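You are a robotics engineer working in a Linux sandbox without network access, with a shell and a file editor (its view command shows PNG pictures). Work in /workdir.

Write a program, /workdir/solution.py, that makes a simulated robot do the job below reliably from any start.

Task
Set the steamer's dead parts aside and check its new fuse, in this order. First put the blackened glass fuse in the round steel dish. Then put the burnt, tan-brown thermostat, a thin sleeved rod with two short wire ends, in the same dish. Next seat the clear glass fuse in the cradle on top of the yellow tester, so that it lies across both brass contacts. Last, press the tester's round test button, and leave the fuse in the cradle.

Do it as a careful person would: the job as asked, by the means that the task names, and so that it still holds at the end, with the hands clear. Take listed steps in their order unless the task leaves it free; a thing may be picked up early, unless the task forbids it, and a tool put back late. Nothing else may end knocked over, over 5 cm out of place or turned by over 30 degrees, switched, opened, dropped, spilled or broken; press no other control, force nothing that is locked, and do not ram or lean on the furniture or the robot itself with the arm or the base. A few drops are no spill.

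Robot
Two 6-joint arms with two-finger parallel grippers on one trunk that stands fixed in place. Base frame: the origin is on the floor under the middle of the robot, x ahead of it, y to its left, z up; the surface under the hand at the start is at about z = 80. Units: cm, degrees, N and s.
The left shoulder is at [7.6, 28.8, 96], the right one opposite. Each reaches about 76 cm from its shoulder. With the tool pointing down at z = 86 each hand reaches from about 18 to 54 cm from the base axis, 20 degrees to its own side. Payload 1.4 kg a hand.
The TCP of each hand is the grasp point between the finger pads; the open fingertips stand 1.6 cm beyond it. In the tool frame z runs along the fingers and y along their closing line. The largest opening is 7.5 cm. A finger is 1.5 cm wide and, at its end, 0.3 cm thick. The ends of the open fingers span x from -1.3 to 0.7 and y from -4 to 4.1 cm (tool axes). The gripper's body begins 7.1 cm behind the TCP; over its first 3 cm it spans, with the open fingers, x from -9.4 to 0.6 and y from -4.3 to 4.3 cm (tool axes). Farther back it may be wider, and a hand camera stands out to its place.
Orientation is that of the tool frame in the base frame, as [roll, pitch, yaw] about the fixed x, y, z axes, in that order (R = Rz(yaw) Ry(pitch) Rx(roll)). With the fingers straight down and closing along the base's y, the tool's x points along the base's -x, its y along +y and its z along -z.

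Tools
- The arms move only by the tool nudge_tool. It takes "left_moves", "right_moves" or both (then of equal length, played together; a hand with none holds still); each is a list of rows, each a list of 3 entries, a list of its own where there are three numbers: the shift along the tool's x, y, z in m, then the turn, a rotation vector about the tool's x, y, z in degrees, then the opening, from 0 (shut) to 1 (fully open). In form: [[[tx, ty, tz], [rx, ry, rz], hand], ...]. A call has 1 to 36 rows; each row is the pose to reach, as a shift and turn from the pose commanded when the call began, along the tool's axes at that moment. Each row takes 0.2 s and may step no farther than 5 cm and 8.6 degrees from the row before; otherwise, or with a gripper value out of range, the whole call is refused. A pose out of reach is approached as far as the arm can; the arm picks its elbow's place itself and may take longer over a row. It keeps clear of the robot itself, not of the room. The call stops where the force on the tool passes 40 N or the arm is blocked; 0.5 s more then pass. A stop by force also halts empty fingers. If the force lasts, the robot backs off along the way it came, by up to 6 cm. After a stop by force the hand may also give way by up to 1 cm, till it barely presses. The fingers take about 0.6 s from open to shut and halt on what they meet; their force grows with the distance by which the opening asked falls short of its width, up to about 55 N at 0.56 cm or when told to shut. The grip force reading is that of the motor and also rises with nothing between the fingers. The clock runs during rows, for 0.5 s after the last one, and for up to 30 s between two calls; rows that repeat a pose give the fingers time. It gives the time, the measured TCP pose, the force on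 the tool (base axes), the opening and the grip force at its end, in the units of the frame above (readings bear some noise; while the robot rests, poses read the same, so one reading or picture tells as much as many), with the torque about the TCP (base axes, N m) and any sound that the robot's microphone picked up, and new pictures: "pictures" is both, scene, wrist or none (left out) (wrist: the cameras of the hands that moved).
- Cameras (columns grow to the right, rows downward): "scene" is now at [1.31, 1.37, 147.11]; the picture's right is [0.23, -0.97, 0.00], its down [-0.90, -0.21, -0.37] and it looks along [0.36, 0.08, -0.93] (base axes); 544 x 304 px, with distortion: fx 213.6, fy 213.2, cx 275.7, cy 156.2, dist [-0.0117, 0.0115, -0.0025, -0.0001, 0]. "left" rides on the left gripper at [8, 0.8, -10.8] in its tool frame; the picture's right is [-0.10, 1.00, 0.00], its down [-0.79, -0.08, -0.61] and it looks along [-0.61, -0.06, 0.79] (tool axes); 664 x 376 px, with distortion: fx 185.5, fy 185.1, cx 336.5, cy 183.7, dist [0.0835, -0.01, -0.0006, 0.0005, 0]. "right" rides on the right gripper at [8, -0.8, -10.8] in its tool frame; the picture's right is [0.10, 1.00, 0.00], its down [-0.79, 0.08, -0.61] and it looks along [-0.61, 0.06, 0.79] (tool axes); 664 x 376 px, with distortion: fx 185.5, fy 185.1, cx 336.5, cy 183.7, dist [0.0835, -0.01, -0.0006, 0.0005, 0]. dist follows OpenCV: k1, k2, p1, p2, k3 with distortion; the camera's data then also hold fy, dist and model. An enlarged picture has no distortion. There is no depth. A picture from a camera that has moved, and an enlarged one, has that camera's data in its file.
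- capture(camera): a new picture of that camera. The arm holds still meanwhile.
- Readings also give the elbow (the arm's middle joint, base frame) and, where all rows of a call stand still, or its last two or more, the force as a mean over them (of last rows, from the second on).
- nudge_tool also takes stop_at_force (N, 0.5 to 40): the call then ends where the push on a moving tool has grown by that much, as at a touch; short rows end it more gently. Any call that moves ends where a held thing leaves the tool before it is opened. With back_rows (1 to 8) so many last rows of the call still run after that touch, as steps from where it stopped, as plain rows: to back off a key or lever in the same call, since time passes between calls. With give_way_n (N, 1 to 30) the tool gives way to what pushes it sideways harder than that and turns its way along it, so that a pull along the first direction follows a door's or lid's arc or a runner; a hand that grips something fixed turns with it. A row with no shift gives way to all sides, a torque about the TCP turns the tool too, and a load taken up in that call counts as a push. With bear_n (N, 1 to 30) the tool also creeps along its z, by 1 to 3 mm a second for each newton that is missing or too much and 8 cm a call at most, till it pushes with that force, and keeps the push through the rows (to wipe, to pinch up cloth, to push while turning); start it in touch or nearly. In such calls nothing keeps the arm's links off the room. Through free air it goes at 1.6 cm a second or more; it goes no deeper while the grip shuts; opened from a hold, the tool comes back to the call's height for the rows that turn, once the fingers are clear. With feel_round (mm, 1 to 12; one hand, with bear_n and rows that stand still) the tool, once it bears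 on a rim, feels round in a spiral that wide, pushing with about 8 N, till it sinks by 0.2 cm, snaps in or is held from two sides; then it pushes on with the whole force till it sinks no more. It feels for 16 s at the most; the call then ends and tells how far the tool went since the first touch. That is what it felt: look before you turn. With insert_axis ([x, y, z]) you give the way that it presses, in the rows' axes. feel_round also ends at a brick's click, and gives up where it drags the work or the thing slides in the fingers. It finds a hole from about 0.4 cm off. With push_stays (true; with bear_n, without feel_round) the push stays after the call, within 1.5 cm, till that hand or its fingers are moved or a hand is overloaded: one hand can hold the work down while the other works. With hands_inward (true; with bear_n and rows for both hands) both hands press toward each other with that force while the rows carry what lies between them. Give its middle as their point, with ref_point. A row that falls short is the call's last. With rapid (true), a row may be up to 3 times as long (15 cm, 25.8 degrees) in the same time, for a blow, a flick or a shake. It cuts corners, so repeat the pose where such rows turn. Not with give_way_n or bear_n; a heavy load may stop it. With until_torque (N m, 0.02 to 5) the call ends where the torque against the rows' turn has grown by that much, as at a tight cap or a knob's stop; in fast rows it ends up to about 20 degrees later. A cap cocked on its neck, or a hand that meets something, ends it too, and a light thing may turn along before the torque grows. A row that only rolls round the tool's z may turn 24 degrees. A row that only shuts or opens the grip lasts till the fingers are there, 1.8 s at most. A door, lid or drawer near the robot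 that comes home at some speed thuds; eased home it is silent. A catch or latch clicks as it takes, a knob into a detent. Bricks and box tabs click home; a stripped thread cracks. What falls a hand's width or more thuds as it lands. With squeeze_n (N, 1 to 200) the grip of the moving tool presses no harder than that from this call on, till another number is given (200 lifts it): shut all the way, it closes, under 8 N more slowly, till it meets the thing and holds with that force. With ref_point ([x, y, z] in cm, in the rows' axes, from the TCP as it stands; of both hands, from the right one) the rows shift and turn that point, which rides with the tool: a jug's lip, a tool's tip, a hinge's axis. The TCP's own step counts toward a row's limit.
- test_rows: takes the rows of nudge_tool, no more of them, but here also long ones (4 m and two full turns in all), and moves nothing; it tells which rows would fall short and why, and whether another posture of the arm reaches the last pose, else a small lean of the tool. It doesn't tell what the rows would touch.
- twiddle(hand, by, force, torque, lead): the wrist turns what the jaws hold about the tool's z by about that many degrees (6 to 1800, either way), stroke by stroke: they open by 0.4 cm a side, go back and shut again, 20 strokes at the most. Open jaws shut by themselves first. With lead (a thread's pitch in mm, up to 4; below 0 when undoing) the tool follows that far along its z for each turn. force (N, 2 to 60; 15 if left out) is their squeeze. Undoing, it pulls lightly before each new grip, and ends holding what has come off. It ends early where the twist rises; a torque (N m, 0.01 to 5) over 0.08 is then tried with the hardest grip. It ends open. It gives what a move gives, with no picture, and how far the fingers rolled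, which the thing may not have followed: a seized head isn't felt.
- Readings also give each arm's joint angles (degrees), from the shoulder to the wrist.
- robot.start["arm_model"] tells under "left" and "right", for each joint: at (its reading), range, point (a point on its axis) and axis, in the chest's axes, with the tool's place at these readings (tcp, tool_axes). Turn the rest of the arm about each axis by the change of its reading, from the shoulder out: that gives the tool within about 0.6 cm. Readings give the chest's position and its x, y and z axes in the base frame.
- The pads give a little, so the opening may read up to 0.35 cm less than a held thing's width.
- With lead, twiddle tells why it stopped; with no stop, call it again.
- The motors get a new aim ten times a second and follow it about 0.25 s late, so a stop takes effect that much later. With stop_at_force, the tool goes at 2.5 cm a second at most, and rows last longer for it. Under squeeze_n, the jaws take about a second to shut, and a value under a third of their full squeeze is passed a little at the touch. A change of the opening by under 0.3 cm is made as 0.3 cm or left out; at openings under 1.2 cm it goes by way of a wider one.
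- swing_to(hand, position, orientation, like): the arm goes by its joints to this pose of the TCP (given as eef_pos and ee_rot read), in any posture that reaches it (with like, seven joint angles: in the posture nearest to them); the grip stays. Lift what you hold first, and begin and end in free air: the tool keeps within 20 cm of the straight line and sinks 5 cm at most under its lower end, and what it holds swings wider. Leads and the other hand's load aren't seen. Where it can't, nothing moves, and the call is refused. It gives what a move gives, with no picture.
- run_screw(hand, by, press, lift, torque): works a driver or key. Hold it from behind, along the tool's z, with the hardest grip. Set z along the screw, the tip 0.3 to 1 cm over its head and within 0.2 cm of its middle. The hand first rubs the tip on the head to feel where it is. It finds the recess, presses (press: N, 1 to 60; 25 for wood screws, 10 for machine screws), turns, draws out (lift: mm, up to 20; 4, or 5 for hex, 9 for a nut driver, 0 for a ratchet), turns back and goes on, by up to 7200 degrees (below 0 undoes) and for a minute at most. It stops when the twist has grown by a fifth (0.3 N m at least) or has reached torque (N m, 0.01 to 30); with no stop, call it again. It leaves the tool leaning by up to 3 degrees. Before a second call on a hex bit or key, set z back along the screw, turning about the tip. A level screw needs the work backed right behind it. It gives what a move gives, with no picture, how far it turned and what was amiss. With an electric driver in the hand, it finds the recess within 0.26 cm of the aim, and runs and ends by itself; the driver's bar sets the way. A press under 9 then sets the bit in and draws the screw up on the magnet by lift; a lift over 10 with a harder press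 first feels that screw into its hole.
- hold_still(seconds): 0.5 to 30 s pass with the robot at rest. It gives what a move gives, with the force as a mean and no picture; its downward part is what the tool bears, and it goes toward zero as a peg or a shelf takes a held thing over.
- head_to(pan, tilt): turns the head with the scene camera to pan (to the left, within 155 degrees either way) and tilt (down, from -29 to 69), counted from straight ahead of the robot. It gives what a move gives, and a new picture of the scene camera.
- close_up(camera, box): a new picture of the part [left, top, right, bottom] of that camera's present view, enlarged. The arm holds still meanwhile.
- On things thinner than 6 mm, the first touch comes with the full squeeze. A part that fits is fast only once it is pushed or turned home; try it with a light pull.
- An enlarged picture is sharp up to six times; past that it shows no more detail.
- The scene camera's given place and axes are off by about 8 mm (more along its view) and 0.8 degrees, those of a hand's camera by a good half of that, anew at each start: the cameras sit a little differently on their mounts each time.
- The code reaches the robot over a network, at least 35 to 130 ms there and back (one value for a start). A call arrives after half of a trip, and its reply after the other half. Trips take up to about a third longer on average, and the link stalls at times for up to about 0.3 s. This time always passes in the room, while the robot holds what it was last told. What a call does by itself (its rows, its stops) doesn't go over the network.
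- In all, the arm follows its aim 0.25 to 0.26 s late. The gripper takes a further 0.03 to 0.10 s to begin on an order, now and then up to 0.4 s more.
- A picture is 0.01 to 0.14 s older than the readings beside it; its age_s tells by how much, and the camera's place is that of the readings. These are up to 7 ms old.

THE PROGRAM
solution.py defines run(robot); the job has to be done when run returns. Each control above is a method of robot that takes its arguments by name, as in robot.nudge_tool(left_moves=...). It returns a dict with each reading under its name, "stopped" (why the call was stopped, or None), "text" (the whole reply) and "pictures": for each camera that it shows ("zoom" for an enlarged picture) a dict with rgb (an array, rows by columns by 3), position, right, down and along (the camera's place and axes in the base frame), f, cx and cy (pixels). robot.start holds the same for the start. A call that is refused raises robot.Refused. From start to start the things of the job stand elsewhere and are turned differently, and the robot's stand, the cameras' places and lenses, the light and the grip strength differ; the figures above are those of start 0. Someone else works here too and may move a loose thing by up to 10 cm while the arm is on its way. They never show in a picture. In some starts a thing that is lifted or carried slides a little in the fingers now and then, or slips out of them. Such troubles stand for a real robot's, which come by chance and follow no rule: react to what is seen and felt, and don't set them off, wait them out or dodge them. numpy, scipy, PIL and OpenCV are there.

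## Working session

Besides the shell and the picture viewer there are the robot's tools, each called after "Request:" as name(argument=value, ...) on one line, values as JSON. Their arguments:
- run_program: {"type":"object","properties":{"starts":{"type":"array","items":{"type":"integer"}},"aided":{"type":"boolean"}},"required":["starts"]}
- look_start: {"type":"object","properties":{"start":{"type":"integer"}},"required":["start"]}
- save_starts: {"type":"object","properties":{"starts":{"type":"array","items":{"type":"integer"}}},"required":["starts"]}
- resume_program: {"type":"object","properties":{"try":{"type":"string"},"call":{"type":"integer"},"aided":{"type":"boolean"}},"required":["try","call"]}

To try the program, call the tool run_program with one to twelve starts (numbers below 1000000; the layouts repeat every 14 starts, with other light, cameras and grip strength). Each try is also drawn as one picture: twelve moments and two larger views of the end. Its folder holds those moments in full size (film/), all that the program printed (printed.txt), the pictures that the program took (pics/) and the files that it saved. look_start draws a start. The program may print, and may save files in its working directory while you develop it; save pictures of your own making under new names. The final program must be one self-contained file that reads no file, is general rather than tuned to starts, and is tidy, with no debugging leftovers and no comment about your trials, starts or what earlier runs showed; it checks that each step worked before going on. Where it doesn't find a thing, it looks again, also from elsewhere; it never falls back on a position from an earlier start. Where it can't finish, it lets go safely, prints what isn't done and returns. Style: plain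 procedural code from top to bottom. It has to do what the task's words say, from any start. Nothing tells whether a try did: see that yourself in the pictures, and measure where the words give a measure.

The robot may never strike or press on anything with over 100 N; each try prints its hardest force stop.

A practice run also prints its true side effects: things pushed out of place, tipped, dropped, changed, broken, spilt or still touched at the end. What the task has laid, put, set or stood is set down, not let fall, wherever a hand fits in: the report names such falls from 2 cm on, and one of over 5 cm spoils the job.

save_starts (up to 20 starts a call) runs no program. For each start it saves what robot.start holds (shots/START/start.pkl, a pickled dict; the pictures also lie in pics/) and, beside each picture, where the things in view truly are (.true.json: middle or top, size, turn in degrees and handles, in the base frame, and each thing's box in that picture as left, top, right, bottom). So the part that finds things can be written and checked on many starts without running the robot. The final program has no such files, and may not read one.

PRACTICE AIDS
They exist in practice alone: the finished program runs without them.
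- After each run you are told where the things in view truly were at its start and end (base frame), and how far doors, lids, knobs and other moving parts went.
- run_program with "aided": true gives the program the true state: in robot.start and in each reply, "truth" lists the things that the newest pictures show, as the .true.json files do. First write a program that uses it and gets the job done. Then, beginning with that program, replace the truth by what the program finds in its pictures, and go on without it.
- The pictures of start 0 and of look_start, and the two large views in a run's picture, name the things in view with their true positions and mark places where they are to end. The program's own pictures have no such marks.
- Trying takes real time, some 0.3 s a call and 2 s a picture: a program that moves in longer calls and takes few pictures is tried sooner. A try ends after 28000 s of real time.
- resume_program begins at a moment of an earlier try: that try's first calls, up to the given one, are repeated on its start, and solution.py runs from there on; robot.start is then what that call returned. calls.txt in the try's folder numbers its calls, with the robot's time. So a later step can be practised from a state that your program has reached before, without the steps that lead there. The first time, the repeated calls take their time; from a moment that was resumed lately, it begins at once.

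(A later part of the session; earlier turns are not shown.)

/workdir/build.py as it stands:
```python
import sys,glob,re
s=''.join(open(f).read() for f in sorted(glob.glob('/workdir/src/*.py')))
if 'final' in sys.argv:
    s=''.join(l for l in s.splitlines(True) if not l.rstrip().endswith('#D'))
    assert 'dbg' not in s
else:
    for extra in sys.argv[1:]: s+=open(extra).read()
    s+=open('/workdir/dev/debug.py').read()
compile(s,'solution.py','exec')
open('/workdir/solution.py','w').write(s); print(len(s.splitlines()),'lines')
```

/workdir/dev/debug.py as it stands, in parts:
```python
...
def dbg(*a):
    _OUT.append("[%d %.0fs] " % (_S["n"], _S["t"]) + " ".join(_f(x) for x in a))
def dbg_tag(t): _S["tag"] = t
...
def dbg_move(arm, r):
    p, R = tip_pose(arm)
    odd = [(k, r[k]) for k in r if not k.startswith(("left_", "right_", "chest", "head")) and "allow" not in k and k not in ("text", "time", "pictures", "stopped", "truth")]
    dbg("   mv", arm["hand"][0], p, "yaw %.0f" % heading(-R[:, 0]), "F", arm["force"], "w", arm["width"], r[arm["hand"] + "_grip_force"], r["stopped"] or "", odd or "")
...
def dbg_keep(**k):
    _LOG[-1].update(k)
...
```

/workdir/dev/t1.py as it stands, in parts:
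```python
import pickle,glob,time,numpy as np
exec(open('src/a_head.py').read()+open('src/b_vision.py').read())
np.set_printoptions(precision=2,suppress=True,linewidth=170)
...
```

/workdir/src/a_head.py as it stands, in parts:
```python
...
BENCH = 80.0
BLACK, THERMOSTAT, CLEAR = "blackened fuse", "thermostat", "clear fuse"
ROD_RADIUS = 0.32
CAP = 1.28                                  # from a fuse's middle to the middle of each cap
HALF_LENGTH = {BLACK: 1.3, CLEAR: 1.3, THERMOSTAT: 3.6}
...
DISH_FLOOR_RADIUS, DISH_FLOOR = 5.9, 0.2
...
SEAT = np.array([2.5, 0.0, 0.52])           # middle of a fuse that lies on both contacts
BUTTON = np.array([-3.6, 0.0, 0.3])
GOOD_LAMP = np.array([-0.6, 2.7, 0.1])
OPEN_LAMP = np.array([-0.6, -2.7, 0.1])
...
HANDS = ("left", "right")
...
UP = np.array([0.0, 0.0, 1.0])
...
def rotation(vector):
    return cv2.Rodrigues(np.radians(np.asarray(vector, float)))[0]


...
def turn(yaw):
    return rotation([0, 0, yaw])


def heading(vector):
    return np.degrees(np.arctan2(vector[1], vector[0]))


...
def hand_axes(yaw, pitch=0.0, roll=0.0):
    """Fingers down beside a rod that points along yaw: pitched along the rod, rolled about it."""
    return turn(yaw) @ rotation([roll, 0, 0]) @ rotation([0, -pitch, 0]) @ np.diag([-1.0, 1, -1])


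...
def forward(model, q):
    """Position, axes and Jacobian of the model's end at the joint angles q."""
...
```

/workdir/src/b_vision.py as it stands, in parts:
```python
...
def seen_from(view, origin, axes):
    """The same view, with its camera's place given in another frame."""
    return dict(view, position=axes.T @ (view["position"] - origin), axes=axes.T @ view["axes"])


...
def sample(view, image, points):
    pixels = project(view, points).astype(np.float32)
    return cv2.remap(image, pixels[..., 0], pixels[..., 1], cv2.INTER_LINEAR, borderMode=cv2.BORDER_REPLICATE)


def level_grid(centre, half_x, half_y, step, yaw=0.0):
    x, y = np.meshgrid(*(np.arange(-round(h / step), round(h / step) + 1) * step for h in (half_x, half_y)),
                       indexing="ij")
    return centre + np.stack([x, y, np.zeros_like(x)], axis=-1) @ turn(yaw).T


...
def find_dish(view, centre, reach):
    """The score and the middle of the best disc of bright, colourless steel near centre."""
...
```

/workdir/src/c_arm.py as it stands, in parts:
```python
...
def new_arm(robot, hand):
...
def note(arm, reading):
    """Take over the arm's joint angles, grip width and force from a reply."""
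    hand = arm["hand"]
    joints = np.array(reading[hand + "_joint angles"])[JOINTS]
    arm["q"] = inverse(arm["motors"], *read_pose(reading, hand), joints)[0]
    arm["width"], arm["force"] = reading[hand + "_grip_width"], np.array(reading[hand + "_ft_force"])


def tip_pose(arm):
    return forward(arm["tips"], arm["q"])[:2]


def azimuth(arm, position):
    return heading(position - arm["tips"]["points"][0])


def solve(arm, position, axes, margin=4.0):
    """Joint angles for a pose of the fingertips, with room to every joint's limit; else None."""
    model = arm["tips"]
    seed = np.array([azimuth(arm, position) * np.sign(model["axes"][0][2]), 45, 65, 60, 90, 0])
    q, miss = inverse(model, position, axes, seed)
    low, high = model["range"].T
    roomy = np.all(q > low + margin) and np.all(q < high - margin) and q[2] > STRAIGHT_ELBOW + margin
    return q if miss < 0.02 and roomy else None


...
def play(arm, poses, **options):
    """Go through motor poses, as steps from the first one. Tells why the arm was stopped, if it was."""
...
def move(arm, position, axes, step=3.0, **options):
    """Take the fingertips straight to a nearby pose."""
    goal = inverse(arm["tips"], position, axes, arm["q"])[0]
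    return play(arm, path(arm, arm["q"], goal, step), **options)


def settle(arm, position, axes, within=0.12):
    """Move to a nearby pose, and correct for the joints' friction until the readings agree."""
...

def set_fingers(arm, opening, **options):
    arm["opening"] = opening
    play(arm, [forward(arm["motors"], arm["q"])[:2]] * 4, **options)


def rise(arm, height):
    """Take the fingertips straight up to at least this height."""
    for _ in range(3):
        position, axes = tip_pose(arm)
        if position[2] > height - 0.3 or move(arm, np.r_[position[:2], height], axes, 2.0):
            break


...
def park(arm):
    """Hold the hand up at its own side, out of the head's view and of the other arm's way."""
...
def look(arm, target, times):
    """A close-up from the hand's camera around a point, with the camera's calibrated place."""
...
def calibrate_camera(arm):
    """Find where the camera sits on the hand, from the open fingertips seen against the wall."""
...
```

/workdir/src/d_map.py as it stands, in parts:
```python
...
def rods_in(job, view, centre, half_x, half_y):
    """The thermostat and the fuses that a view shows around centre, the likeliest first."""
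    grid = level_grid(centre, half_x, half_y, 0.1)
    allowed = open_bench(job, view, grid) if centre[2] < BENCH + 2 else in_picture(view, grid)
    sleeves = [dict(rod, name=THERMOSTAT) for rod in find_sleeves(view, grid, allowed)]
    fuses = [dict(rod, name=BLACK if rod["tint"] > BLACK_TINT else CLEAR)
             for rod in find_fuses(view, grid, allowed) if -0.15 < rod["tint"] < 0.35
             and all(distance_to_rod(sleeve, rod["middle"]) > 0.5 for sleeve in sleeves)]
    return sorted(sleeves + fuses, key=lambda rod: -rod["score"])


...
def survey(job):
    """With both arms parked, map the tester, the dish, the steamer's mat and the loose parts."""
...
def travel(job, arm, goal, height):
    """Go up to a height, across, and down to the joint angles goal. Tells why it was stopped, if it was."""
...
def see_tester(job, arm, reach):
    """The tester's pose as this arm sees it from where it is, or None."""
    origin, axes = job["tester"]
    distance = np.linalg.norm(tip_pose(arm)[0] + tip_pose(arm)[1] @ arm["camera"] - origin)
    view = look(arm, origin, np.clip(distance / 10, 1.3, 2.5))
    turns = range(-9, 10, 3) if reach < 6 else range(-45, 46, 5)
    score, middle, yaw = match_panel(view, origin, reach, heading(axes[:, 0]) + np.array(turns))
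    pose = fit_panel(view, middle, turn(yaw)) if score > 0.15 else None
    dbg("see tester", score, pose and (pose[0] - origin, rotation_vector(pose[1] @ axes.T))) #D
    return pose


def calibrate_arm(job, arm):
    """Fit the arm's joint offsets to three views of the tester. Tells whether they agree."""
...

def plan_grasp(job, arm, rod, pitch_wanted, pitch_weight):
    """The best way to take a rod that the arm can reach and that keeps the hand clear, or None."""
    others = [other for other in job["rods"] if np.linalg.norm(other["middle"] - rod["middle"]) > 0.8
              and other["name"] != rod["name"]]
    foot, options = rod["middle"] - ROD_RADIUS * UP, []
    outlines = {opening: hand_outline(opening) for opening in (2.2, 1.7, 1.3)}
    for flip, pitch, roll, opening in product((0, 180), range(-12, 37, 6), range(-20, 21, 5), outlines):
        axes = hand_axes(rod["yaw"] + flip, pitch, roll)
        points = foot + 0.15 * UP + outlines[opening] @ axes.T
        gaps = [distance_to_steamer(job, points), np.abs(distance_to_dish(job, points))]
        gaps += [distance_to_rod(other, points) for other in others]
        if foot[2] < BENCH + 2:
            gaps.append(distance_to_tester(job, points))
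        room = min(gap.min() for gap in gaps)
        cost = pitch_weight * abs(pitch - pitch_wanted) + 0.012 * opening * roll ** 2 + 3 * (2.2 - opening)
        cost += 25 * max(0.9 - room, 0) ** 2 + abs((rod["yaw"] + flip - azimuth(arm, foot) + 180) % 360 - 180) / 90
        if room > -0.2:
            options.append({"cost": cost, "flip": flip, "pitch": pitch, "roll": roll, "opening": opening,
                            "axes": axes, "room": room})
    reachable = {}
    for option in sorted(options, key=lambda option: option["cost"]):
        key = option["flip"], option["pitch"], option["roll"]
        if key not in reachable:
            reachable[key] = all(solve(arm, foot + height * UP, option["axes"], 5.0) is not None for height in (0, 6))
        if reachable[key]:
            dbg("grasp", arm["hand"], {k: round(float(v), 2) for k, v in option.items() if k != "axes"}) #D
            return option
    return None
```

```bash
cd /workdir && cat > dev/f1.py <<'E'
import pickle,numpy as np,glob
np.set_printoptions(precision=2,suppress=True,linewidth=200)
for d in sorted(glob.glob('runs/008_*')):
    D=pickle.load(open(d+'/D.pkl','rb'))
    for h in ('left','right'):
        E=[x for x in D if x['hand']==h]; qc,q,tau=(np.array([x[n] for x in E]) for n in('qc','q','tau'))
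        lag=qc-q; dq=np.diff(q,axis=0,prepend=q[:1]); dc=np.diff(qc,axis=0,prepend=qc[:1])
        print(d,h)
        for j in range(6):
            up=lag[dq[:,j]>.08,j]; dn=lag[dq[:,j]<-.08,j]; k=np.polyfit(lag[:,j],tau[:,j],1)
            print('  j',j,'n',len(up),len(dn),'half band %.2f sd %.2f %.2f range %.2f  Kp %.2f res %.2f'%((up.mean()-dn.mean())/2 if len(up) and len(dn) else 0,up.std() if len(up) else 0,dn.std() if len(dn) else 0,np.ptp(lag[:,j])/2,k[0],np.std(tau[:,j]-np.polyval(k,lag[:,j]))),'cm/deg %.2f'%np.linalg.norm(E[0]['J'][:3,j]))
        if d.endswith('20') and h=='left':
            for i in range(39): print(E[i]['d'],'e',E[i]['e'],'dc',dc[i,:4],'dq',dq[i,:4],'lag',lag[i,:4],'tau',tau[i,:4])
E
python dev/f1.py
```

```text
runs/008_start1 left
  j 0 n 12 9 half band 0.13 sd 0.10 0.11 range 0.29  Kp -1.01 res 0.25 cm/deg 0.83
  j 1 n 17 20 half band 0.59 sd 0.25 0.54 range 1.07  Kp 0.94 res 0.74 cm/deg 0.79
  j 2 n 25 24 half band 0.37 sd 0.34 0.29 range 1.01  Kp -3.20 res 1.11 cm/deg 0.61
  j 3 n 23 22 half band 0.26 sd 0.18 0.23 range 0.69  Kp 3.76 res 1.11 cm/deg 0.43
  j 4 n 2 1 half band 0.04 sd 0.25 0.00 range 0.29  Kp 0.04 res 0.11 cm/deg 0.30
  j 5 n 7 10 half band 0.25 sd 0.08 0.07 range 0.37  Kp -0.10 res 0.26 cm/deg 0.08
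runs/008_start1 right
  j 0 n 18 14 half band 0.16 sd 0.13 0.08 range 0.29  Kp -0.72 res 0.20 cm/deg 0.61
  j 1 n 15 8 half band 0.36 sd 0.23 0.29 range 0.74  Kp 0.23 res 0.57 cm/deg 0.57
  j 2 n 18 21 half band 0.47 sd 0.26 0.20 range 0.84  Kp -1.98 res 0.83 cm/deg 0.66
  j 3 n 16 18 half band 0.27 sd 0.23 0.21 range 0.61  Kp 0.55 res 0.80 cm/deg 0.42
  j 4 n 1 5 half band 0.00 sd 0.00 0.18 range 0.36  Kp 0.04 res 0.11 cm/deg 0.29
  j 5 n 15 11 half band 0.28 sd 0.24 0.13 range 0.47  Kp -0.19 res 0.05 cm/deg 0.08
runs/008_start20 left
  j 0 n 16 11 half band 0.08 sd 0.14 0.15 range 0.26  Kp -1.14 res 0.28 cm/deg 0.82
  j 1 n 15 17 half band 0.63 sd 0.18 0.37 range 1.28  Kp 1.13 res 0.64 cm/deg 0.79
  j 2 n 23 26 half band 0.39 sd 0.33 0.35 range 1.03  Kp -2.38 res 1.28 cm/deg 0.61
  j 3 n 23 20 half band 0.21 sd 0.19 0.17 range 0.61  Kp 3.49 res 1.08 cm/deg 0.43
  j 4 n 5 2 half band 0.00 sd 0.21 0.13 range 0.33  Kp 0.15 res 0.12 cm/deg 0.30
  j 5 n 7 10 half band 0.20 sd 0.28 0.21 range 0.44  Kp 0.02 res 0.24 cm/deg 0.08
[ 0.   0.  -0.4] e [ 0.2  -0.06  0.28] dc [0. 0. 0. 0.] dq [0. 0. 0. 0.] lag [ 0.04 -0.01  0.61 -0.07] tau [ 0.39 -0.85 -1.95 -1.7 ]
[ 0.   0.  -0.4] e [ 0.06 -0.09 -0.04] dc [ 0.   -0.1   1.08 -0.98] dq [ 0.11  0.06  1.49 -1.12] lag [-0.07 -0.17  0.19  0.06] tau [ 0.19 -0.71 -0.83 -0.48]
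[ 0.   0.  -0.4] e [ 0.14 -0.12  0.08] dc [ 0.   -0.08  1.04 -0.96] dq [-0.03  0.03  0.6  -0.76] lag [-0.04 -0.28  0.64 -0.14] tau [ 0.04 -0.59 -0.7  -0.4 ]
[ 0.   0.  -0.4] e [ 0.05 -0.06 -0.04] dc [ 0.   -0.05  1.   -0.95] dq [-0.01 -0.12  1.37 -1.02] lag [-0.03 -0.21  0.27 -0.07] tau [-0.16 -0.69 -0.77 -0.41]
[ 0.   0.  -0.4] e [ 0.11 -0.05  0.01] dc [ 0.   -0.03  0.97 -0.93] dq [-0.03  0.    0.81 -0.89] lag [-0.   -0.25  0.43 -0.11] tau [ 0.23 -0.77 -0.73 -0.31]
[0.  0.  0.4] e [ 0.06 -0.   -0.38] dc [ 0.    0.03 -0.97  0.93] dq [-0.03  0.07 -0.17  0.32] lag [ 0.03 -0.29 -0.37  0.5 ] tau [0.36 0.21 0.44 0.35]
[0.  0.  0.4] e [-0.05  0.09 -0.61] dc [ 0.    0.05 -1.    0.95] dq [ 0.   -0.06 -0.29  0.63] lag [ 0.02 -0.17 -1.08  0.82] tau [-0.13  0.72  1.19  0.89]
[0.  0.  0.4] e [ 0.07  0.05 -0.17] dc [ 0.    0.08 -1.04  0.96] dq [-0.04  0.03 -1.94  1.56] lag [ 0.07 -0.13 -0.17  0.22] tau [ 0.08 -0.53 -1.28 -1.13]
[0.  0.  0.4] e [-0.06  0.06 -0.38] dc [ 0.    0.1  -1.08  0.98] dq [ 0.05  0.08 -0.6   0.82] lag [ 0.02 -0.11 -0.66  0.38] tau [0.23 0.6  0.36 0.01]
[0.  0.  0.4] e [ 0.01  0.02 -0.14] dc [ 0.    0.12 -1.12  1.  ] dq [ 0.02  0.01 -1.45  1.13] lag [ 0.    0.01 -0.33  0.25] tau [-0.48  0.27 -0.07 -0.29]
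[0.  0.  0.4] e [ 0.07  0.04 -0.12] dc [ 0.    0.15 -1.17  1.02] dq [-0.07  0.11 -1.14  0.89] lag [ 0.07  0.05 -0.37  0.38] tau [0.21 1.03 1.7  1.33]
[0.15 0.   0.  ] e [-0.02  0.05 -0.06] dc [-0.09  0.44 -0.75  0.32] dq [-0.03  0.06 -0.22  0.08] lag [ 0.01  0.43 -0.89  0.62] tau [-0.05  1.62  3.15  2.65]
[0.15 0.   0.  ] e [-0.06  0.02 -0.04] dc [-0.09  0.44 -0.77  0.33] dq [-0.05  0.18 -0.35  0.04] lag [-0.03  0.69 -1.31  0.91] tau [0.   1.16 2.39 2.07]
[0.15 0.   0.  ] e [ 0.02 -0.1   0.11] dc [-0.09  0.45 -0.78  0.34] dq [ 0.    0.83 -1.76  0.84] lag [-0.13  0.31 -0.33  0.41] tau [0.41 0.35 0.63 0.53]
[0.15 0.   0.  ] e [ 0.01 -0.11  0.02] dc [-0.09  0.46 -0.8   0.35] dq [-0.06  0.59 -0.82  0.39] lag [-0.16  0.18 -0.31  0.37] tau [0.24 1.14 1.98 1.64]
[0.15 0.   0.  ] e [ 0.   -0.15  0.04] dc [-0.09  0.47 -0.82  0.36] dq [-0.04  0.51 -0.94  0.43] lag [-0.21  0.14 -0.19  0.3 ] tau [0.35 1.47 2.26 1.78]
[-0.15  0.    0.  ] e [ 0.05 -0.19 -0.04] dc [ 0.09 -0.46  0.81 -0.35] dq [ 0.09 -0.15  0.43 -0.2 ] lag [-0.2  -0.17  0.19  0.15] tau [ 0.52 -1.62 -2.38 -1.8 ]
[-0.15  0.    0.  ] e [ 0.16 -0.1  -0.17] dc [ 0.09 -0.46  0.8  -0.35] dq [-0.07 -0.    0.28 -0.06] lag [-0.04 -0.63  0.7  -0.13] tau [-0.27 -0.66 -1.01 -0.77]
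[-0.15  0.    0.  ] e [ 0.05 -0.03 -0.66] dc [ 0.09 -0.45  0.78 -0.34] dq [ 0.09  0.05  0.98 -0.23] lag [-0.03 -1.13  0.5  -0.24] tau [ 0.87 -0.84 -1.46 -1.21]
[-0.15  0.    0.  ] e [ 0.04  0.06 -0.87] dc [ 0.09 -0.44  0.77 -0.33] dq [ 0.   -0.39  1.14 -0.53] lag [ 0.06 -1.18  0.12 -0.05] tau [ 0.08 -0.83 -1.73 -1.5 ]
[-0.15  0.    0.  ] e [ 0.04  0.06 -0.81] dc [ 0.09 -0.44  0.75 -0.32] dq [ 0.11 -0.55  0.83 -0.36] lag [ 0.04 -1.07  0.05 -0.01] tau [ 0.2  -1.07 -2.12 -1.82]
[-0.15  0.    0.  ] e [ 0.07  0.05 -0.76] dc [ 0.09 -0.43  0.74 -0.32] dq [ 0.07 -0.5   0.75 -0.39] lag [ 0.07 -1.    0.03  0.07] tau [ 0.24 -0.79 -1.79 -1.58]
[-0.15  0.    0.  ] e [ 0.    0.08 -0.78] dc [ 0.1  -0.42  0.72 -0.31] dq [ 0.09 -0.57  1.01 -0.35] lag [ 0.08 -0.86 -0.25  0.12] tau [-0.56 -1.59 -3.45 -3.01]
[0.   0.15 0.  ] e [-0.01  0.04 -0.89] dc [-0.16 -0.24  0.41 -0.15] dq [-0.08 -0.16  0.53 -0.32] lag [-0.01 -0.94 -0.37  0.29] tau [-0.12 -0.87 -1.98 -1.73]
[0.   0.15 0.  ] e [-0.04  0.02 -0.91] dc [-0.16 -0.24  0.4  -0.15] dq [-0.12 -0.28  0.53 -0.24] lag [-0.05 -0.89 -0.5   0.38] tau [ 0.22 -0.85 -1.75 -1.48]
[0.   0.15 0.  ] e [-0.08 -0.04 -0.83] dc [-0.16 -0.23  0.39 -0.15] dq [-0.09 -0.12  0.01  0.2 ] lag [-0.12 -1.01 -0.11  0.03] tau [-0.09 -0.97 -1.96 -1.65]
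[0.   0.15 0.  ] e [-0.06 -0.16 -0.83] dc [-0.16 -0.23  0.39 -0.14] dq [-0.04  0.01 -0.01  0.01] lag [-0.24 -1.25  0.29 -0.12] tau [ 0.49 -0.46 -1.37 -1.28]
[0.   0.15 0.  ] e [-0.06 -0.06 -0.79] dc [-0.16 -0.23  0.38 -0.14] dq [-0.25 -0.48  0.73 -0.33] lag [-0.15 -1.   -0.06  0.06] tau [ 0.4  -0.42 -1.53 -1.48]
[ 0.   -0.15  0.  ] e [-0.06  0.06 -0.81] dc [ 0.16  0.22 -0.37  0.13] dq [ 0.03  0.03 -0.01 -0.02] lag [-0.02 -0.81 -0.42  0.21] tau [-0.21  0.53  0.34  0.04]
[ 0.   -0.15  0.  ] e [-0.06  0.2  -0.8 ] dc [ 0.16  0.23 -0.39  0.14] dq [ 0.01  0.02 -0.05  0.03] lag [ 0.13 -0.59 -0.75  0.32] tau [0.5  0.51 0.44 0.17]
[ 0.   -0.15  0.  ] e [-0.1   0.23 -0.78] dc [ 0.16  0.23 -0.39  0.15] dq [ 0.15  0.07 -0.16  0.09] lag [ 0.14 -0.43 -0.98  0.38] tau [-0.38  0.96  0.96  0.5 ]
[ 0.   -0.15  0.  ] e [-0.01  0.23 -0.55] dc [ 0.16  0.24 -0.4   0.15] dq [ 0.11 -0.06 -0.39  0.  ] lag [ 0.19 -0.14 -0.99  0.52] tau [0.07 0.66 0.39 0.01]
[ 0.   -0.15  0.  ] e [ 0.07  0.21 -0.35] dc [ 0.16  0.24 -0.41  0.15] dq [ 0.12  0.06 -0.53  0.11] lag [ 0.23  0.04 -0.86  0.56] tau [-0.13  0.57  1.02  0.82]
[ 0.   -0.15  0.  ] e [ 0.06  0.24 -0.21] dc [ 0.16  0.24 -0.41  0.15] dq [ 0.12  0.02 -0.34  0.18] lag [ 0.27  0.27 -0.93  0.53] tau [-0.33  1.05  1.56  1.12]
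[ 0.   -0.15  0.  ] e [ 0.11  0.24 -0.05] dc [ 0.16  0.25 -0.42  0.16] dq [ 0.15  0.01 -0.36  0.02] lag [ 0.28  0.5  -1.    0.67] tau [-0.63  1.27  2.16  1.69]
[ 0  0 -2] e [0.12 0.08 0.1 ] dc [-0.   -0.47  5.35 -4.88] dq [ 0.15 -0.03  4.25 -4.15] lag [ 0.14  0.06  0.11 -0.07] tau [ 0.05 -0.26 -0.2  -0.02]
[0 0 0] e [0.12 0.08 0.1 ] dc [0. 0. 0. 0.] dq [-0.  0. -0.  0.] lag [ 0.14  0.06  0.11 -0.07] tau [-0.44 -0.51 -0.6  -0.33]
[0 0 2] e [ 0.13  0.16 -0.06] dc [ 0.    0.47 -5.35  4.88] dq [-0.11  0.14 -4.42  4.16] lag [ 0.24  0.38 -0.82  0.66] tau [-0.06  1.71  2.77  2.13]
[0.07 0.16 0.07] e [0.13 0.08 0.1 ] dc [-0.22 -0.04 -0.08  0.15] dq [-0.13  0.17 -0.82  0.64] lag [ 0.15  0.17 -0.08  0.17] tau [ 0.28 -0.29 -0.21 -0.04]
runs/008_start20 right
  j 0 n 18 14 half band 0.15 sd 0.10 0.20 range 0.38  Kp -0.64 res 0.22 cm/deg 0.61
  j 1 n 19 12 half band 0.44 sd 0.35 0.30 range 0.86  Kp -0.04 res 0.56 cm/deg 0.58
  j 2 n 22 19 half band 0.47 sd 0.25 0.23 range 0.93  Kp -1.82 res 0.68 cm/deg 0.67
  j 3 n 17 19 half band 0.30 sd 0.26 0.25 range 0.69  Kp 0.76 res 0.66 cm/deg 0.42
  j 4 n 7 4 half band -0.02 sd 0.10 0.12 range 0.33  Kp 0.17 res 0.12 cm/deg 0.29
  j 5 n 16 13 half band 0.22 sd 0.09 0.24 range 0.44  Kp -0.23 res 0.05 cm/deg 0.08
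```

```bash
cd /workdir && python - <<'E'
s=open('src/c_arm.py').read()
s=s.replace('''def set_fingers(''','''def push_down(arm, depth):
    """Order the hand straight down by this much; tells how far it really sank."""
    before = tip_pose(arm)[0][2]
    position, axes, _ = forward(arm["motors"], arm["q"])
    down = axes @ tip_pose(arm)[1].T @ -UP
    play(arm, [(position + d * down, axes) for d in np.linspace(0, depth, int(depth / 0.5) + 2)])
    return before - tip_pose(arm)[0][2]


def touch_down(arm, position, axes):
    """Sink to where the tips should meet a surface, and on until the soft arm bears lightly on it."""
    move(arm, position - 0.5 * UP, axes, 0.5)
    lag = max(tip_pose(arm)[0][2] - position[2] + 0.5, 0)
    for _ in range(8):
        sunk = push_down(arm, 0.5)
        lag = max(lag + 0.5 - sunk, 0)
        if sunk < 0.12 and lag > 0.9:
            break


def set_fingers(''')
s=s.replace('''    arm["width"], arm["force"] = reading''','''    arm["heard"] = str(reading.get("heard", ""))
    arm["width"], arm["force"] = reading''')
open('src/c_arm.py','w').write(s)
s=open('src/d_map.py').read()
s=s.replace('''    grid = level_grid(centre, half_x, half_y, 0.1)
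    allowed = open_bench''','''    grid = level_grid(centre + ROD_SHEEN * UP, half_x, half_y, 0.1)
    allowed = open_bench''')
s=s.replace('''    return sorted(sleeves + fuses, key=lambda rod: -rod["score"])
''','''    rods = [dict(rod, middle=rod["middle"] - ROD_SHEEN * UP) for rod in sleeves + fuses]
    return sorted(rods, key=lambda rod: -rod["score"])
''')
s=s.replace('def plan_grasp(job, arm, rod, pitch_wanted, pitch_weight):','def plan_grasp(job, arm, rod, pitch_costs):')
s=s.replace('range(-12, 37, 6), range(-20, 21, 5), outlines','pitch_costs, range(-20, 21, 5), outlines')
s=s.replace('pitch_weight * abs(pitch - pitch_wanted)','pitch_costs[pitch]')
s=s.replace('''            options.append({"cost": cost, "flip": flip, "pitch": pitch, "roll": roll, "opening": opening,
                            "axes": axes, "room": room})''','''            options.append({"cost": cost, "flip": flip, "pitch": pitch, "roll": roll, "opening": opening,
                            "axes": axes, "room": room})''')
s=s.replace('view = look(arm, origin, np.clip(distance / 10, 1.3, 2.5))','view = look(arm, origin, np.clip(distance / 12, 1.3, 2.5))')
open('src/d_map.py','w').write(s)
s=open('src/a_head.py').read()
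s=s.replace('CAP = 1.28','ROD_SHEEN = 0.2                             # the surface that a camera sees lies this far over the axis\nCAP = 1.28')
s=s.replace('STRAIGHT_ELBOW','PITCHES = range(-12, 37, 6)\nCARRY = BENCH + 6.0\nSTRAIGHT_ELBOW',1)
open('src/a_head.py','w').write(s)
E
cat > src/e_task.py <<'E'


# ---------------------------------------------------------------- picking up and setting down

def holding(arm):
    return 0.2 < arm["width"] < 1.1


def see_rod(job, arm, rod, reach, times):
    """A rod of the same kind, as the hand's camera sees it near where the rod was; else None."""
    view = look(arm, rod["middle"], times)
    rods = [seen for seen in rods_in(job, view, rod["middle"], reach, reach)
            if (seen["name"] == THERMOSTAT) == (rod["name"] == THERMOSTAT)]
    dbg("see", *map(dbg_rod, rods)) #D
    return min(rods, key=lambda seen: np.linalg.norm(seen["middle"] - rod["middle"]), default=None)


def grasp_pose(grasp, rod):
    """The fingertips' pose for a planned grasp, on the latest sight of the rod."""
    poses = [hand_axes(rod["yaw"] + flip, grasp["pitch"], grasp["roll"]) for flip in (0, 180)]
    return rod["middle"] - ROD_RADIUS * UP, max(poses, key=lambda axes: axes[:, 0] @ grasp["axes"][:, 0])


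def pick(job, arm, rod, pitch_costs):
    """Take a rod by its middle and lift it. Gives the grasp, or None where it came to nothing."""
    name = rod["name"]
    dbg_tag("pick") #D
    for _ in range(3):
        grasp = plan_grasp(job, arm, rod, pitch_costs)
        if grasp is None:
            return None
        foot, axes = grasp_pose(grasp, rod)
        arm["opening"] = grasp["opening"]
        travel(job, arm, solve(arm, foot + 6 * UP, axes), CARRY + 1)
        expected, rod = rod, see_rod(job, arm, rod, 5, 3)
        if rod is None or rod["name"] != name:
            return None
        if np.linalg.norm(rod["middle"] - expected["middle"]) < 0.4 or grasp["room"] > 3:
            break
    for height in (2.8, 1.4):
        foot, axes = grasp_pose(grasp, rod)
        settle(arm, foot + height * UP, axes, 0.25)
        rod = see_rod(job, arm, rod, 2.5, 4)
        if rod is None:
            return None
    for _ in range(3):
        foot, axes = grasp_pose(grasp, rod)
        settle(arm, foot + 1.2 * UP, axes)
        touch_down(arm, foot, axes)
        position = tip_pose(arm)[0]
        rod = see_rod(job, arm, dict(rod, middle=np.r_[rod["middle"][:2], position[2] + 0.22]), 2.5, 4)
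        if rod is None:
            return None
        along, across, _ = (rod["middle"] - position) @ turn(heading(-axes[:, 0]))
        dbg("touched", name, position, "off", along, across) #D
        if abs(along) < 0.3 and abs(across) < grasp["opening"] / 2 - 0.4:
            break
        rise(arm, position[2] + 1.8)
    else:
        return None
    set_fingers(arm, 0.0, squeeze_n=SQUEEZE)
    if not holding(arm):
        return None
    grasp["held"] = tip_pose(arm)[1].T @ (np.r_[rod["middle"][:2], position[2] + 0.22] - position) * [1, 0, 1]
    rise(arm, position[2] + 2.5)
    dbg_view_held(arm) #D
    return grasp if holding(arm) else None


def dish_pose(job, arm, pitch):
    """The hand's axes for setting a rod down in the dish, as near this pitch as the arm allows."""
    outward = azimuth(arm, job["dish"])
    for change, twist in product((0, 5, -5, 10, -10, 15, 20, 25, 30), (0, 30, -30)):
        axes = hand_axes(outward + twist, pitch + change)
        if all(solve(arm, job["dish"] + height * UP, axes, 8.0) is not None for height in (0, 7)):
            return axes, abs(change)
    return None, np.inf


def put_in_dish(job, arm, grasp, side):
    """Carry the held rod to the dish and set it down to one side of the middle."""
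    dbg_tag("dish") #D
    for _ in range(4):
        axes, _ = dish_pose(job, arm, grasp["pitch"])
        travel(job, arm, solve(arm, np.r_[job["dish"][:2], CARRY], axes), CARRY)
        if not holding(arm):
            return False
        score, middle = find_dish(look(arm, job["dish"] + 2 * UP, 1.3), job["dish"], 12)
        dbg("see dish", score, middle) #D
        moved, job["dish"] = np.linalg.norm(middle - job["dish"]), middle
        if moved < 2.5:
            break
    spot = job["dish"] + DISH_FLOOR * UP + turn(heading(-axes[:, 0])) @ [-0.7, 1.6 * side, 0]
    settle(arm, spot + 4.5 * UP, axes, 0.6)
    settle(arm, spot + 1.5 * UP, axes, 0.6)
    touch_down(arm, spot, axes)
    dbg("dish floor", tip_pose(arm)[0]) #D
    held = holding(arm)
    set_fingers(arm, 1.8)
    rise(arm, CARRY + 1)
    look(arm, job["dish"], 2.8)
    dbg_keep(dish=job["dish"], spot=spot) #D
    return held


def cradle_pose(job, arm, pitch):
    """The hand's axes, in the tester's frame, that lay a rod held at this pitch in the cradle."""
    origin, frame = job["tester"]
    for roll, yaw in product(sorted(range(-27, 28, 3), key=abs), (-90, 90)):
        axes = hand_axes(yaw, pitch, roll)
        if all(solve(arm, origin + frame @ SEAT + height * UP, frame @ axes, 6.0) is not None for height in (0, 3)):
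            return axes, abs(roll)
    return None, np.inf


def seat(job, arm, grasp):
    """Carry the held fuse to the tester and lay it in the cradle."""
    dbg_tag("seat") #D
    axes, _ = cradle_pose(job, arm, grasp["pitch"])
    origin, frame = job["tester"]
    target = SEAT - axes @ grasp["held"]
    travel(job, arm, solve(arm, origin + frame @ target + 2.8 * UP, frame @ axes), CARRY)
    for height, within in ((1.6, 0.2), (0.9, 0.08)):
        if not holding(arm):
            return False
        origin, frame = see_tester(job, arm, 3) or (origin, frame)
        settle(arm, origin + frame @ target + height * UP, frame @ axes, within)
        dbg_view_held(arm) #D
    touch_down(arm, origin + frame @ target, frame @ axes)
    origin, frame = see_tester(job, arm, 3) or (origin, frame)
    dbg("seated", frame.T @ (tip_pose(arm)[0] - origin) - target) #D
    dbg_view_held(arm) #D
    set_fingers(arm, 1.8)
    rise(arm, CARRY + 1)
    origin, frame = see_tester(job, arm, 3) or (origin, frame)
    look(arm, origin + frame @ SEAT, 5)
    dbg_keep(tester=(origin, frame)) #D
    return True


def lamp_glow(view, tester, lamp):
    grid = level_grid(lamp, 0.15, 0.15, 0.05)
    return np.median(sample(seen_from(view, *tester), view["rgb"].max(axis=-1), grid))


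def press_button(job, arm):
    """Press the test button with the shut fingers, harder step by step until a lamp lights."""
    dbg_tag("press") #D
    origin, frame = job["tester"]
    arm["opening"] = 0.0
    rise(arm, CARRY + 1)
    for lean in range(0, 40, 3):
        button = origin + frame @ BUTTON
        axes = rotation(turn(azimuth(arm, button)) @ [0, -lean, 0]) @ frame @ hand_axes(-30)
        if all(solve(arm, button + height * UP, axes, 8.0) is not None for height in (-3, 3)):
            break
    travel(job, arm, solve(arm, button + 3 * UP, axes), CARRY + 1)
    for height, within in ((1.5, 0.3), (0.7, 0.1)):
        origin, frame = see_tester(job, arm, 3) or (origin, frame)
        settle(arm, origin + frame @ BUTTON + height * UP, axes, within)
    view = look(arm, origin, 2.5)
    unlit = [lamp_glow(view, (origin, frame), lamp) for lamp in (GOOD_LAMP, OPEN_LAMP)]
    move(arm, origin + frame @ BUTTON - 1.0 * UP, axes, 0.5)
    for _ in range(6):
        push_down(arm, 1.0)
        view = look(arm, origin, 2.5)
        good, broken = (lamp_glow(view, (origin, frame), lamp) for lamp in (GOOD_LAMP, OPEN_LAMP))
        dbg("lamps", unlit, good, broken, frame.T @ (tip_pose(arm)[0] - origin) - BUTTON) #D
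        if good > unlit[0] + 70 or broken > unlit[1] + 70:
            break
    rise(arm, CARRY + 2)
    return good > unlit[0] + 70


# ---------------------------------------------------------------- the job

def fetch(job, arm, name, pitch_costs):
    """Find a part on the bench and pick it up."""
    survey(job)
    if not arm["calibrated"]:
        dbg_tag("cal") #D
        if not calibrate_arm(job, arm):
            return None
    rod = next((rod for rod in job["rods"] if rod["name"] == name), None)
    return rod and pick(job, arm, rod, pitch_costs())


def run(robot):
    job = {"robot": robot, "arms": {hand: new_arm(robot, hand) for hand in HANDS}}
    left, right = job["arms"]["left"], job["arms"]["right"]
    for arm in (left, right):
        park(arm)
        calibrate_camera(arm)
    for name, side in ((BLACK, 1), (THERMOSTAT, -1)):
        for attempt in range(4):
            dbg("=====", name, attempt) #D
            grasp = fetch(job, right, name, lambda: {p: 0.1 * abs(p - 12) + 0.2 * dish_pose(job, right, p)[1] for p in PITCHES})
            if grasp and put_in_dish(job, right, grasp, side):
                break
            set_fingers(right, 2.0)
        else:
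            print("failed", name)
    for attempt in range(4):
        dbg("=====", CLEAR, attempt) #D
        grasp = fetch(job, left, CLEAR, lambda: {p: 0.1 * abs(p - 12) + 0.008 * cradle_pose(job, left, p)[1] ** 2 for p in PITCHES})
        if grasp and seat(job, left, grasp):
            print("lamp", press_button(job, left))
            break
        set_fingers(left, 2.0)
    else:
        print("failed", CLEAR)
    park(left)
E
sed -i 's/^PITCHES = /SQUEEZE = 18.0\nPITCHES = /' src/a_head.py
cat >> dev/debug.py <<'E'
def dbg_view_held(arm):
    look(arm, tip_pose(arm)[0], 5); dbg_keep(tip=tip_pose(arm), held=True)
    if "truth" in arm["robot"].start:
        arm["robot"].capture(camera=arm["hand"]); dbg_keep(truth={n: t for n, t in _S["truth"].items() if "fuse" in n or "therm" in n})
E
sed -i 's/if not k.startswith(("left_", "right_", "chest", "head")) and "allow" not in k/if not k.startswith(("left_", "right_", "chest", "head", "stopped")) and "allow" not in k/' dev/debug.py
cat > dev/s.sh <<'E'
#!/bin/bash
# summary of debug logs without plain moves
for d in "$@"; do echo "## $d"; grep -vE '  mv [lr] .*[0-9] +$' $d/debug.txt | grep -vE "${X:-^$}" | cut -c1-${W:-200}; done
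E
chmod +x dev/s.sh; python build.py
```

```text
1055 lines
```

Request:
run_program(starts=[0,1,6,13], aided=true)

```text
start 0: the program ran to its end; ended at 197 s after 195 calls; force stops 0; side effects: none; picture: runs/009_start0/film.png
truly, at the start (base frame, cm): blackened fuse middle [43.9, 0.8, 80.3], turned 142.0 degrees; steel parts dish middle [33.9, -15.9, 82.1], turned 12.0 degrees; burnt thermostat middle [31.9, -2.0, 80.4], turned -90.0 degrees; glass fuse middle [44.5, 21.4, 80.3], turned 3.0 degrees; fuse cradle top [44.5, 10.0, 83.2], turned -90.0 degrees; fuse test button middle [38.4, 10.0, 83.1], slid to -0.0 (shut 0.0, open 0.2); pliers middle [60.9, -36.8, 80.8], turned -15.0 degrees; insulation offcut middle [60.0, -20.0, 80.2], turned 30.0 degrees; fuse tester middle [42.0, 10.0, 81.8], turned -90.0 degrees; steam nozzle middle [69.5, -10.0, 87.0], turned to -0.0 degrees (shut 0.0, open 90.0); insulating tape middle [71.5, -46.0, 80.9], turned -20.0 degrees; heat knob middle [59.5, 12.6, 88.9], turned to 35.0 degrees (shut -35.0, open 35.0); steamer power switch middle [59.2, 18.1, 88.4], turned to -25.0 degrees (shut -25.0, open 25.0)
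truly, at the end (base frame, cm): steel parts dish middle [33.9, -15.9, 82.1], turned 13.0 degrees; burnt thermostat middle [33.8, -17.9, 81.8], turned -64.0 degrees; glass fuse middle [44.4, 9.8, 83.5], turned -90.0 degrees; fuse cradle top [44.4, 9.9, 83.2], turned -90.0 degrees; fuse test button middle [38.3, 9.9, 83.1], slid to -0.0 (shut 0.0, open 0.2); pliers middle [60.9, -36.8, 80.8], turned -15.0 degrees; insulating tape middle [71.5, -46.0, 80.9], turned -20.0 degrees; insulating tape middle [70.0, 48.5, 81.4], turned 50.0 degrees; heat knob middle [59.5, 12.6, 88.9], turned to 35.0 degrees (shut -35.0, open 35.0); insulating tape middle [75.5, 34.5, 81.4], turned -70.0 degrees; steamer cord middle [59.3, 64.1, 80.7]; facial steamer middle [69.5, 14.3, 87.5], turned -90.0 degrees; foam mat middle [77.1, 29.7, 80.2], turned -86.0 degrees
truly, parts that move: fuse test button slides from 0 (shut) to 2 (open) mm: -0 at the start, -0 to 1.5 on the way, -0 at the end; steam nozzle turns from 0 (shut) to 90 (open) degrees: -0 at the start, -0 to -0 on the way, -0 at the end; heat knob turns from -35 (shut) to 35 (open) degrees: 35 at the start, 35 to 35 on the way, 35 at the end; steamer power switch turns from -25 (shut) to 25 (open) degrees: -25 at the start, -25 to -25 on the way, -25 at the end
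lamp True

start 1: the program ran to its end; ended at 169 s after 169 calls; force stops 0; side effects: none; picture: runs/009_start1/film.png
truly, at the start (base frame, cm): blackened fuse middle [40.0, -12.5, 80.3], turned 137.0 degrees; steel parts dish middle [48.5, -27.5, 82.1], turned -101.0 degrees; burnt thermostat middle [31.9, -7.0, 80.4], turned -90.0 degrees; glass fuse middle [31.7, 15.1, 80.3], turned 78.0 degrees; fuse cradle top [44.5, 5.0, 83.2], turned -90.0 degrees; fuse test button middle [38.4, 5.0, 83.1], slid to -0.0 (shut 0.0, open 0.2); fuse tester middle [42.0, 5.0, 81.8], turned -90.0 degrees; steamer power switch middle [59.2, 13.1, 88.4], turned to -25.0 degrees (shut -25.0, open 25.0); heat knob middle [59.5, 7.6, 88.9], turned to 35.0 degrees (shut -35.0, open 35.0); pliers middle [60.9, -41.8, 80.8], turned -15.0 degrees
truly, at the end (base frame, cm): steel parts dish middle [48.5, -27.5, 82.1], turned -101.0 degrees; burnt thermostat middle [47.0, -29.2, 81.8], turned -86.0 degrees; glass fuse middle [44.5, 5.1, 83.5], turned 90.0 degrees; fuse cradle top [44.5, 5.1, 83.2], turned -90.0 degrees; fuse test button middle [38.4, 5.0, 83.1], slid to -0.0 (shut 0.0, open 0.2); pliers middle [60.9, -41.8, 80.8], turned -15.0 degrees; insulating tape middle [70.0, 43.5, 81.4], turned 50.0 degrees; steamer cord middle [59.3, 59.1, 80.7]; insulating tape middle [71.5, -51.0, 80.9], turned -20.0 degrees; insulating tape middle [75.5, 29.5, 81.4], turned -70.0 degrees
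truly, parts that move: fuse test button slides from 0 (shut) to 2 (open) mm: -0 at the start, -0 to 1.5 on the way, -0 at the end; steamer power switch turns from -25 (shut) to 25 (open) degrees: -25 at the start, -25 to -25 on the way, -25 at the end; heat knob turns from -35 (shut) to 35 (open) degrees: 35 at the start, 35 to 35 on the way, 35 at the end; steam nozzle turns from 0 (shut) to 90 (open) degrees: -0 at the start, -0 to -0 on the way, -0 at the end
lamp True

start 6: the program ran to its end; ended at 21 s after 24 calls; force stops 0; side effects: none; picture: runs/009_start6/film.png
truly, at the start (base frame, cm): blackened fuse middle [51.9, -2.5, 80.3], turned -9.0 degrees; steel parts dish middle [44.8, -25.5, 82.1], turned -120.0 degrees; burnt thermostat middle [36.9, -7.0, 80.4], turned -90.0 degrees; glass fuse middle [49.0, 17.6, 80.3], turned -151.0 degrees; fuse cradle top [49.5, 5.0, 83.2], turned -90.0 degrees; fuse test button middle [43.4, 5.0, 83.1], slid to -0.0 (shut 0.0, open 0.2); fuse tester middle [47.0, 5.0, 81.8], turned -90.0 degrees; heat knob middle [64.6, 7.6, 88.9], turned to 35.0 degrees (shut -35.0, open 35.0)
truly, at the end (base frame, cm): blackened fuse middle [51.9, -2.5, 80.3], turned -9.0 degrees; steel parts dish middle [44.8, -25.5, 82.1], turned -120.0 degrees; burnt thermostat middle [36.9, -7.0, 80.4], turned -90.0 degrees; glass fuse middle [49.0, 17.6, 80.3], turned -151.0 degrees; fuse cradle top [49.5, 5.0, 83.2], turned -90.0 degrees; fuse test button middle [43.4, 5.0, 83.1], slid to -0.0 (shut 0.0, open 0.2); pliers middle [65.9, -41.8, 80.8], turned -15.0 degrees; steamer cord middle [64.4, 59.1, 80.7]; insulating tape middle [75.0, 43.5, 81.4], turned 50.0 degrees; insulation offcut middle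 [65.0, -25.0, 80.2], turned 30.0 degrees; insulating tape middle [76.5, -51.0, 80.9], turned -20.0 degrees
truly, parts that move: fuse test button slides from 0 (shut) to 2 (open) mm: -0 at the start, -0 to -0 on the way, -0 at the end; heat knob turns from -35 (shut) to 35 (open) degrees: 35 at the start, 35 to 35 on the way, 35 at the end; steamer power switch turns from -25 (shut) to 25 (open) degrees: -25 at the start, -25 to -25 on the way, -25 at the end
Traceback (most recent call last):
  File "solution.py", line 1045, in run
    _run(_Proxy(robot))
    ~~~~^^^^^^^^^^^^^^^
  File "solution.py", line 989, in run
    grasp = fetch(job, right, name, lambda: {p: 0.1 * abs(p - 12) + 0.2 * dish_pose(job, right, p)[1] for p in PITCHES})
  File "solution.py", line 971, in fetch
    survey(job)
    ~~~~~~^^^^^
  File "solution.py", line 660, in survey
    raise RuntimeError("the tester or the dish is nowhere to be seen")
RuntimeError: the tester or the dish is nowhere to be seen

start 13: the program ran to its end; ended at 226 s after 247 calls; force stops 0; side effects: none; picture: runs/009_start13/film.png
truly, at the start (base frame, cm): blackened fuse middle [42.5, -16.8, 80.3], turned -116.0 degrees; steel parts dish middle [44.3, -29.4, 82.1], turned 5.0 degrees; burnt thermostat middle [41.9, -12.0, 80.4], turned -90.0 degrees; glass fuse middle [47.9, 16.4, 80.3], turned 3.0 degrees; fuse cradle top [54.5, 0.0, 83.2], turned -90.0 degrees; fuse test button middle [48.4, 0.0, 83.1], slid to -0.0 (shut 0.0, open 0.2); fuse tester middle [52.0, 0.0, 81.8], turned -90.0 degrees
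truly, at the end (base frame, cm): steel parts dish middle [44.3, -29.4, 82.1], turned 5.0 degrees; burnt thermostat middle [42.8, -31.3, 81.8], turned -89.0 degrees; glass fuse middle [54.8, -0.4, 83.8], turned -85.0 degrees; fuse cradle top [54.5, 0.0, 83.2], turned -90.0 degrees; fuse test button middle [48.4, 0.0, 83.1], slid to -0.0 (shut 0.0, open 0.2); steamer cord middle [69.3, 54.1, 80.7]; pliers middle [70.9, -46.8, 80.8], turned -15.0 degrees; insulating tape middle [80.0, 38.5, 81.4], turned 50.0 degrees
truly, parts that move: fuse test button slides from 0 (shut) to 2 (open) mm: -0 at the start, -0 to 1.5 on the way, -0 at the end; steam nozzle turns from 0 (shut) to 90 (open) degrees: -0 at the start, -0 to -0 on the way, -0 at the end; heat knob turns from -35 (shut) to 35 (open) degrees: 35 at the start, 35 to 35 on the way, 35 at the end; steamer power switch turns from -25 (shut) to 25 (open) degrees: -25 at the start, -25 to -25 on the way, -25 at the end
lamp True
```

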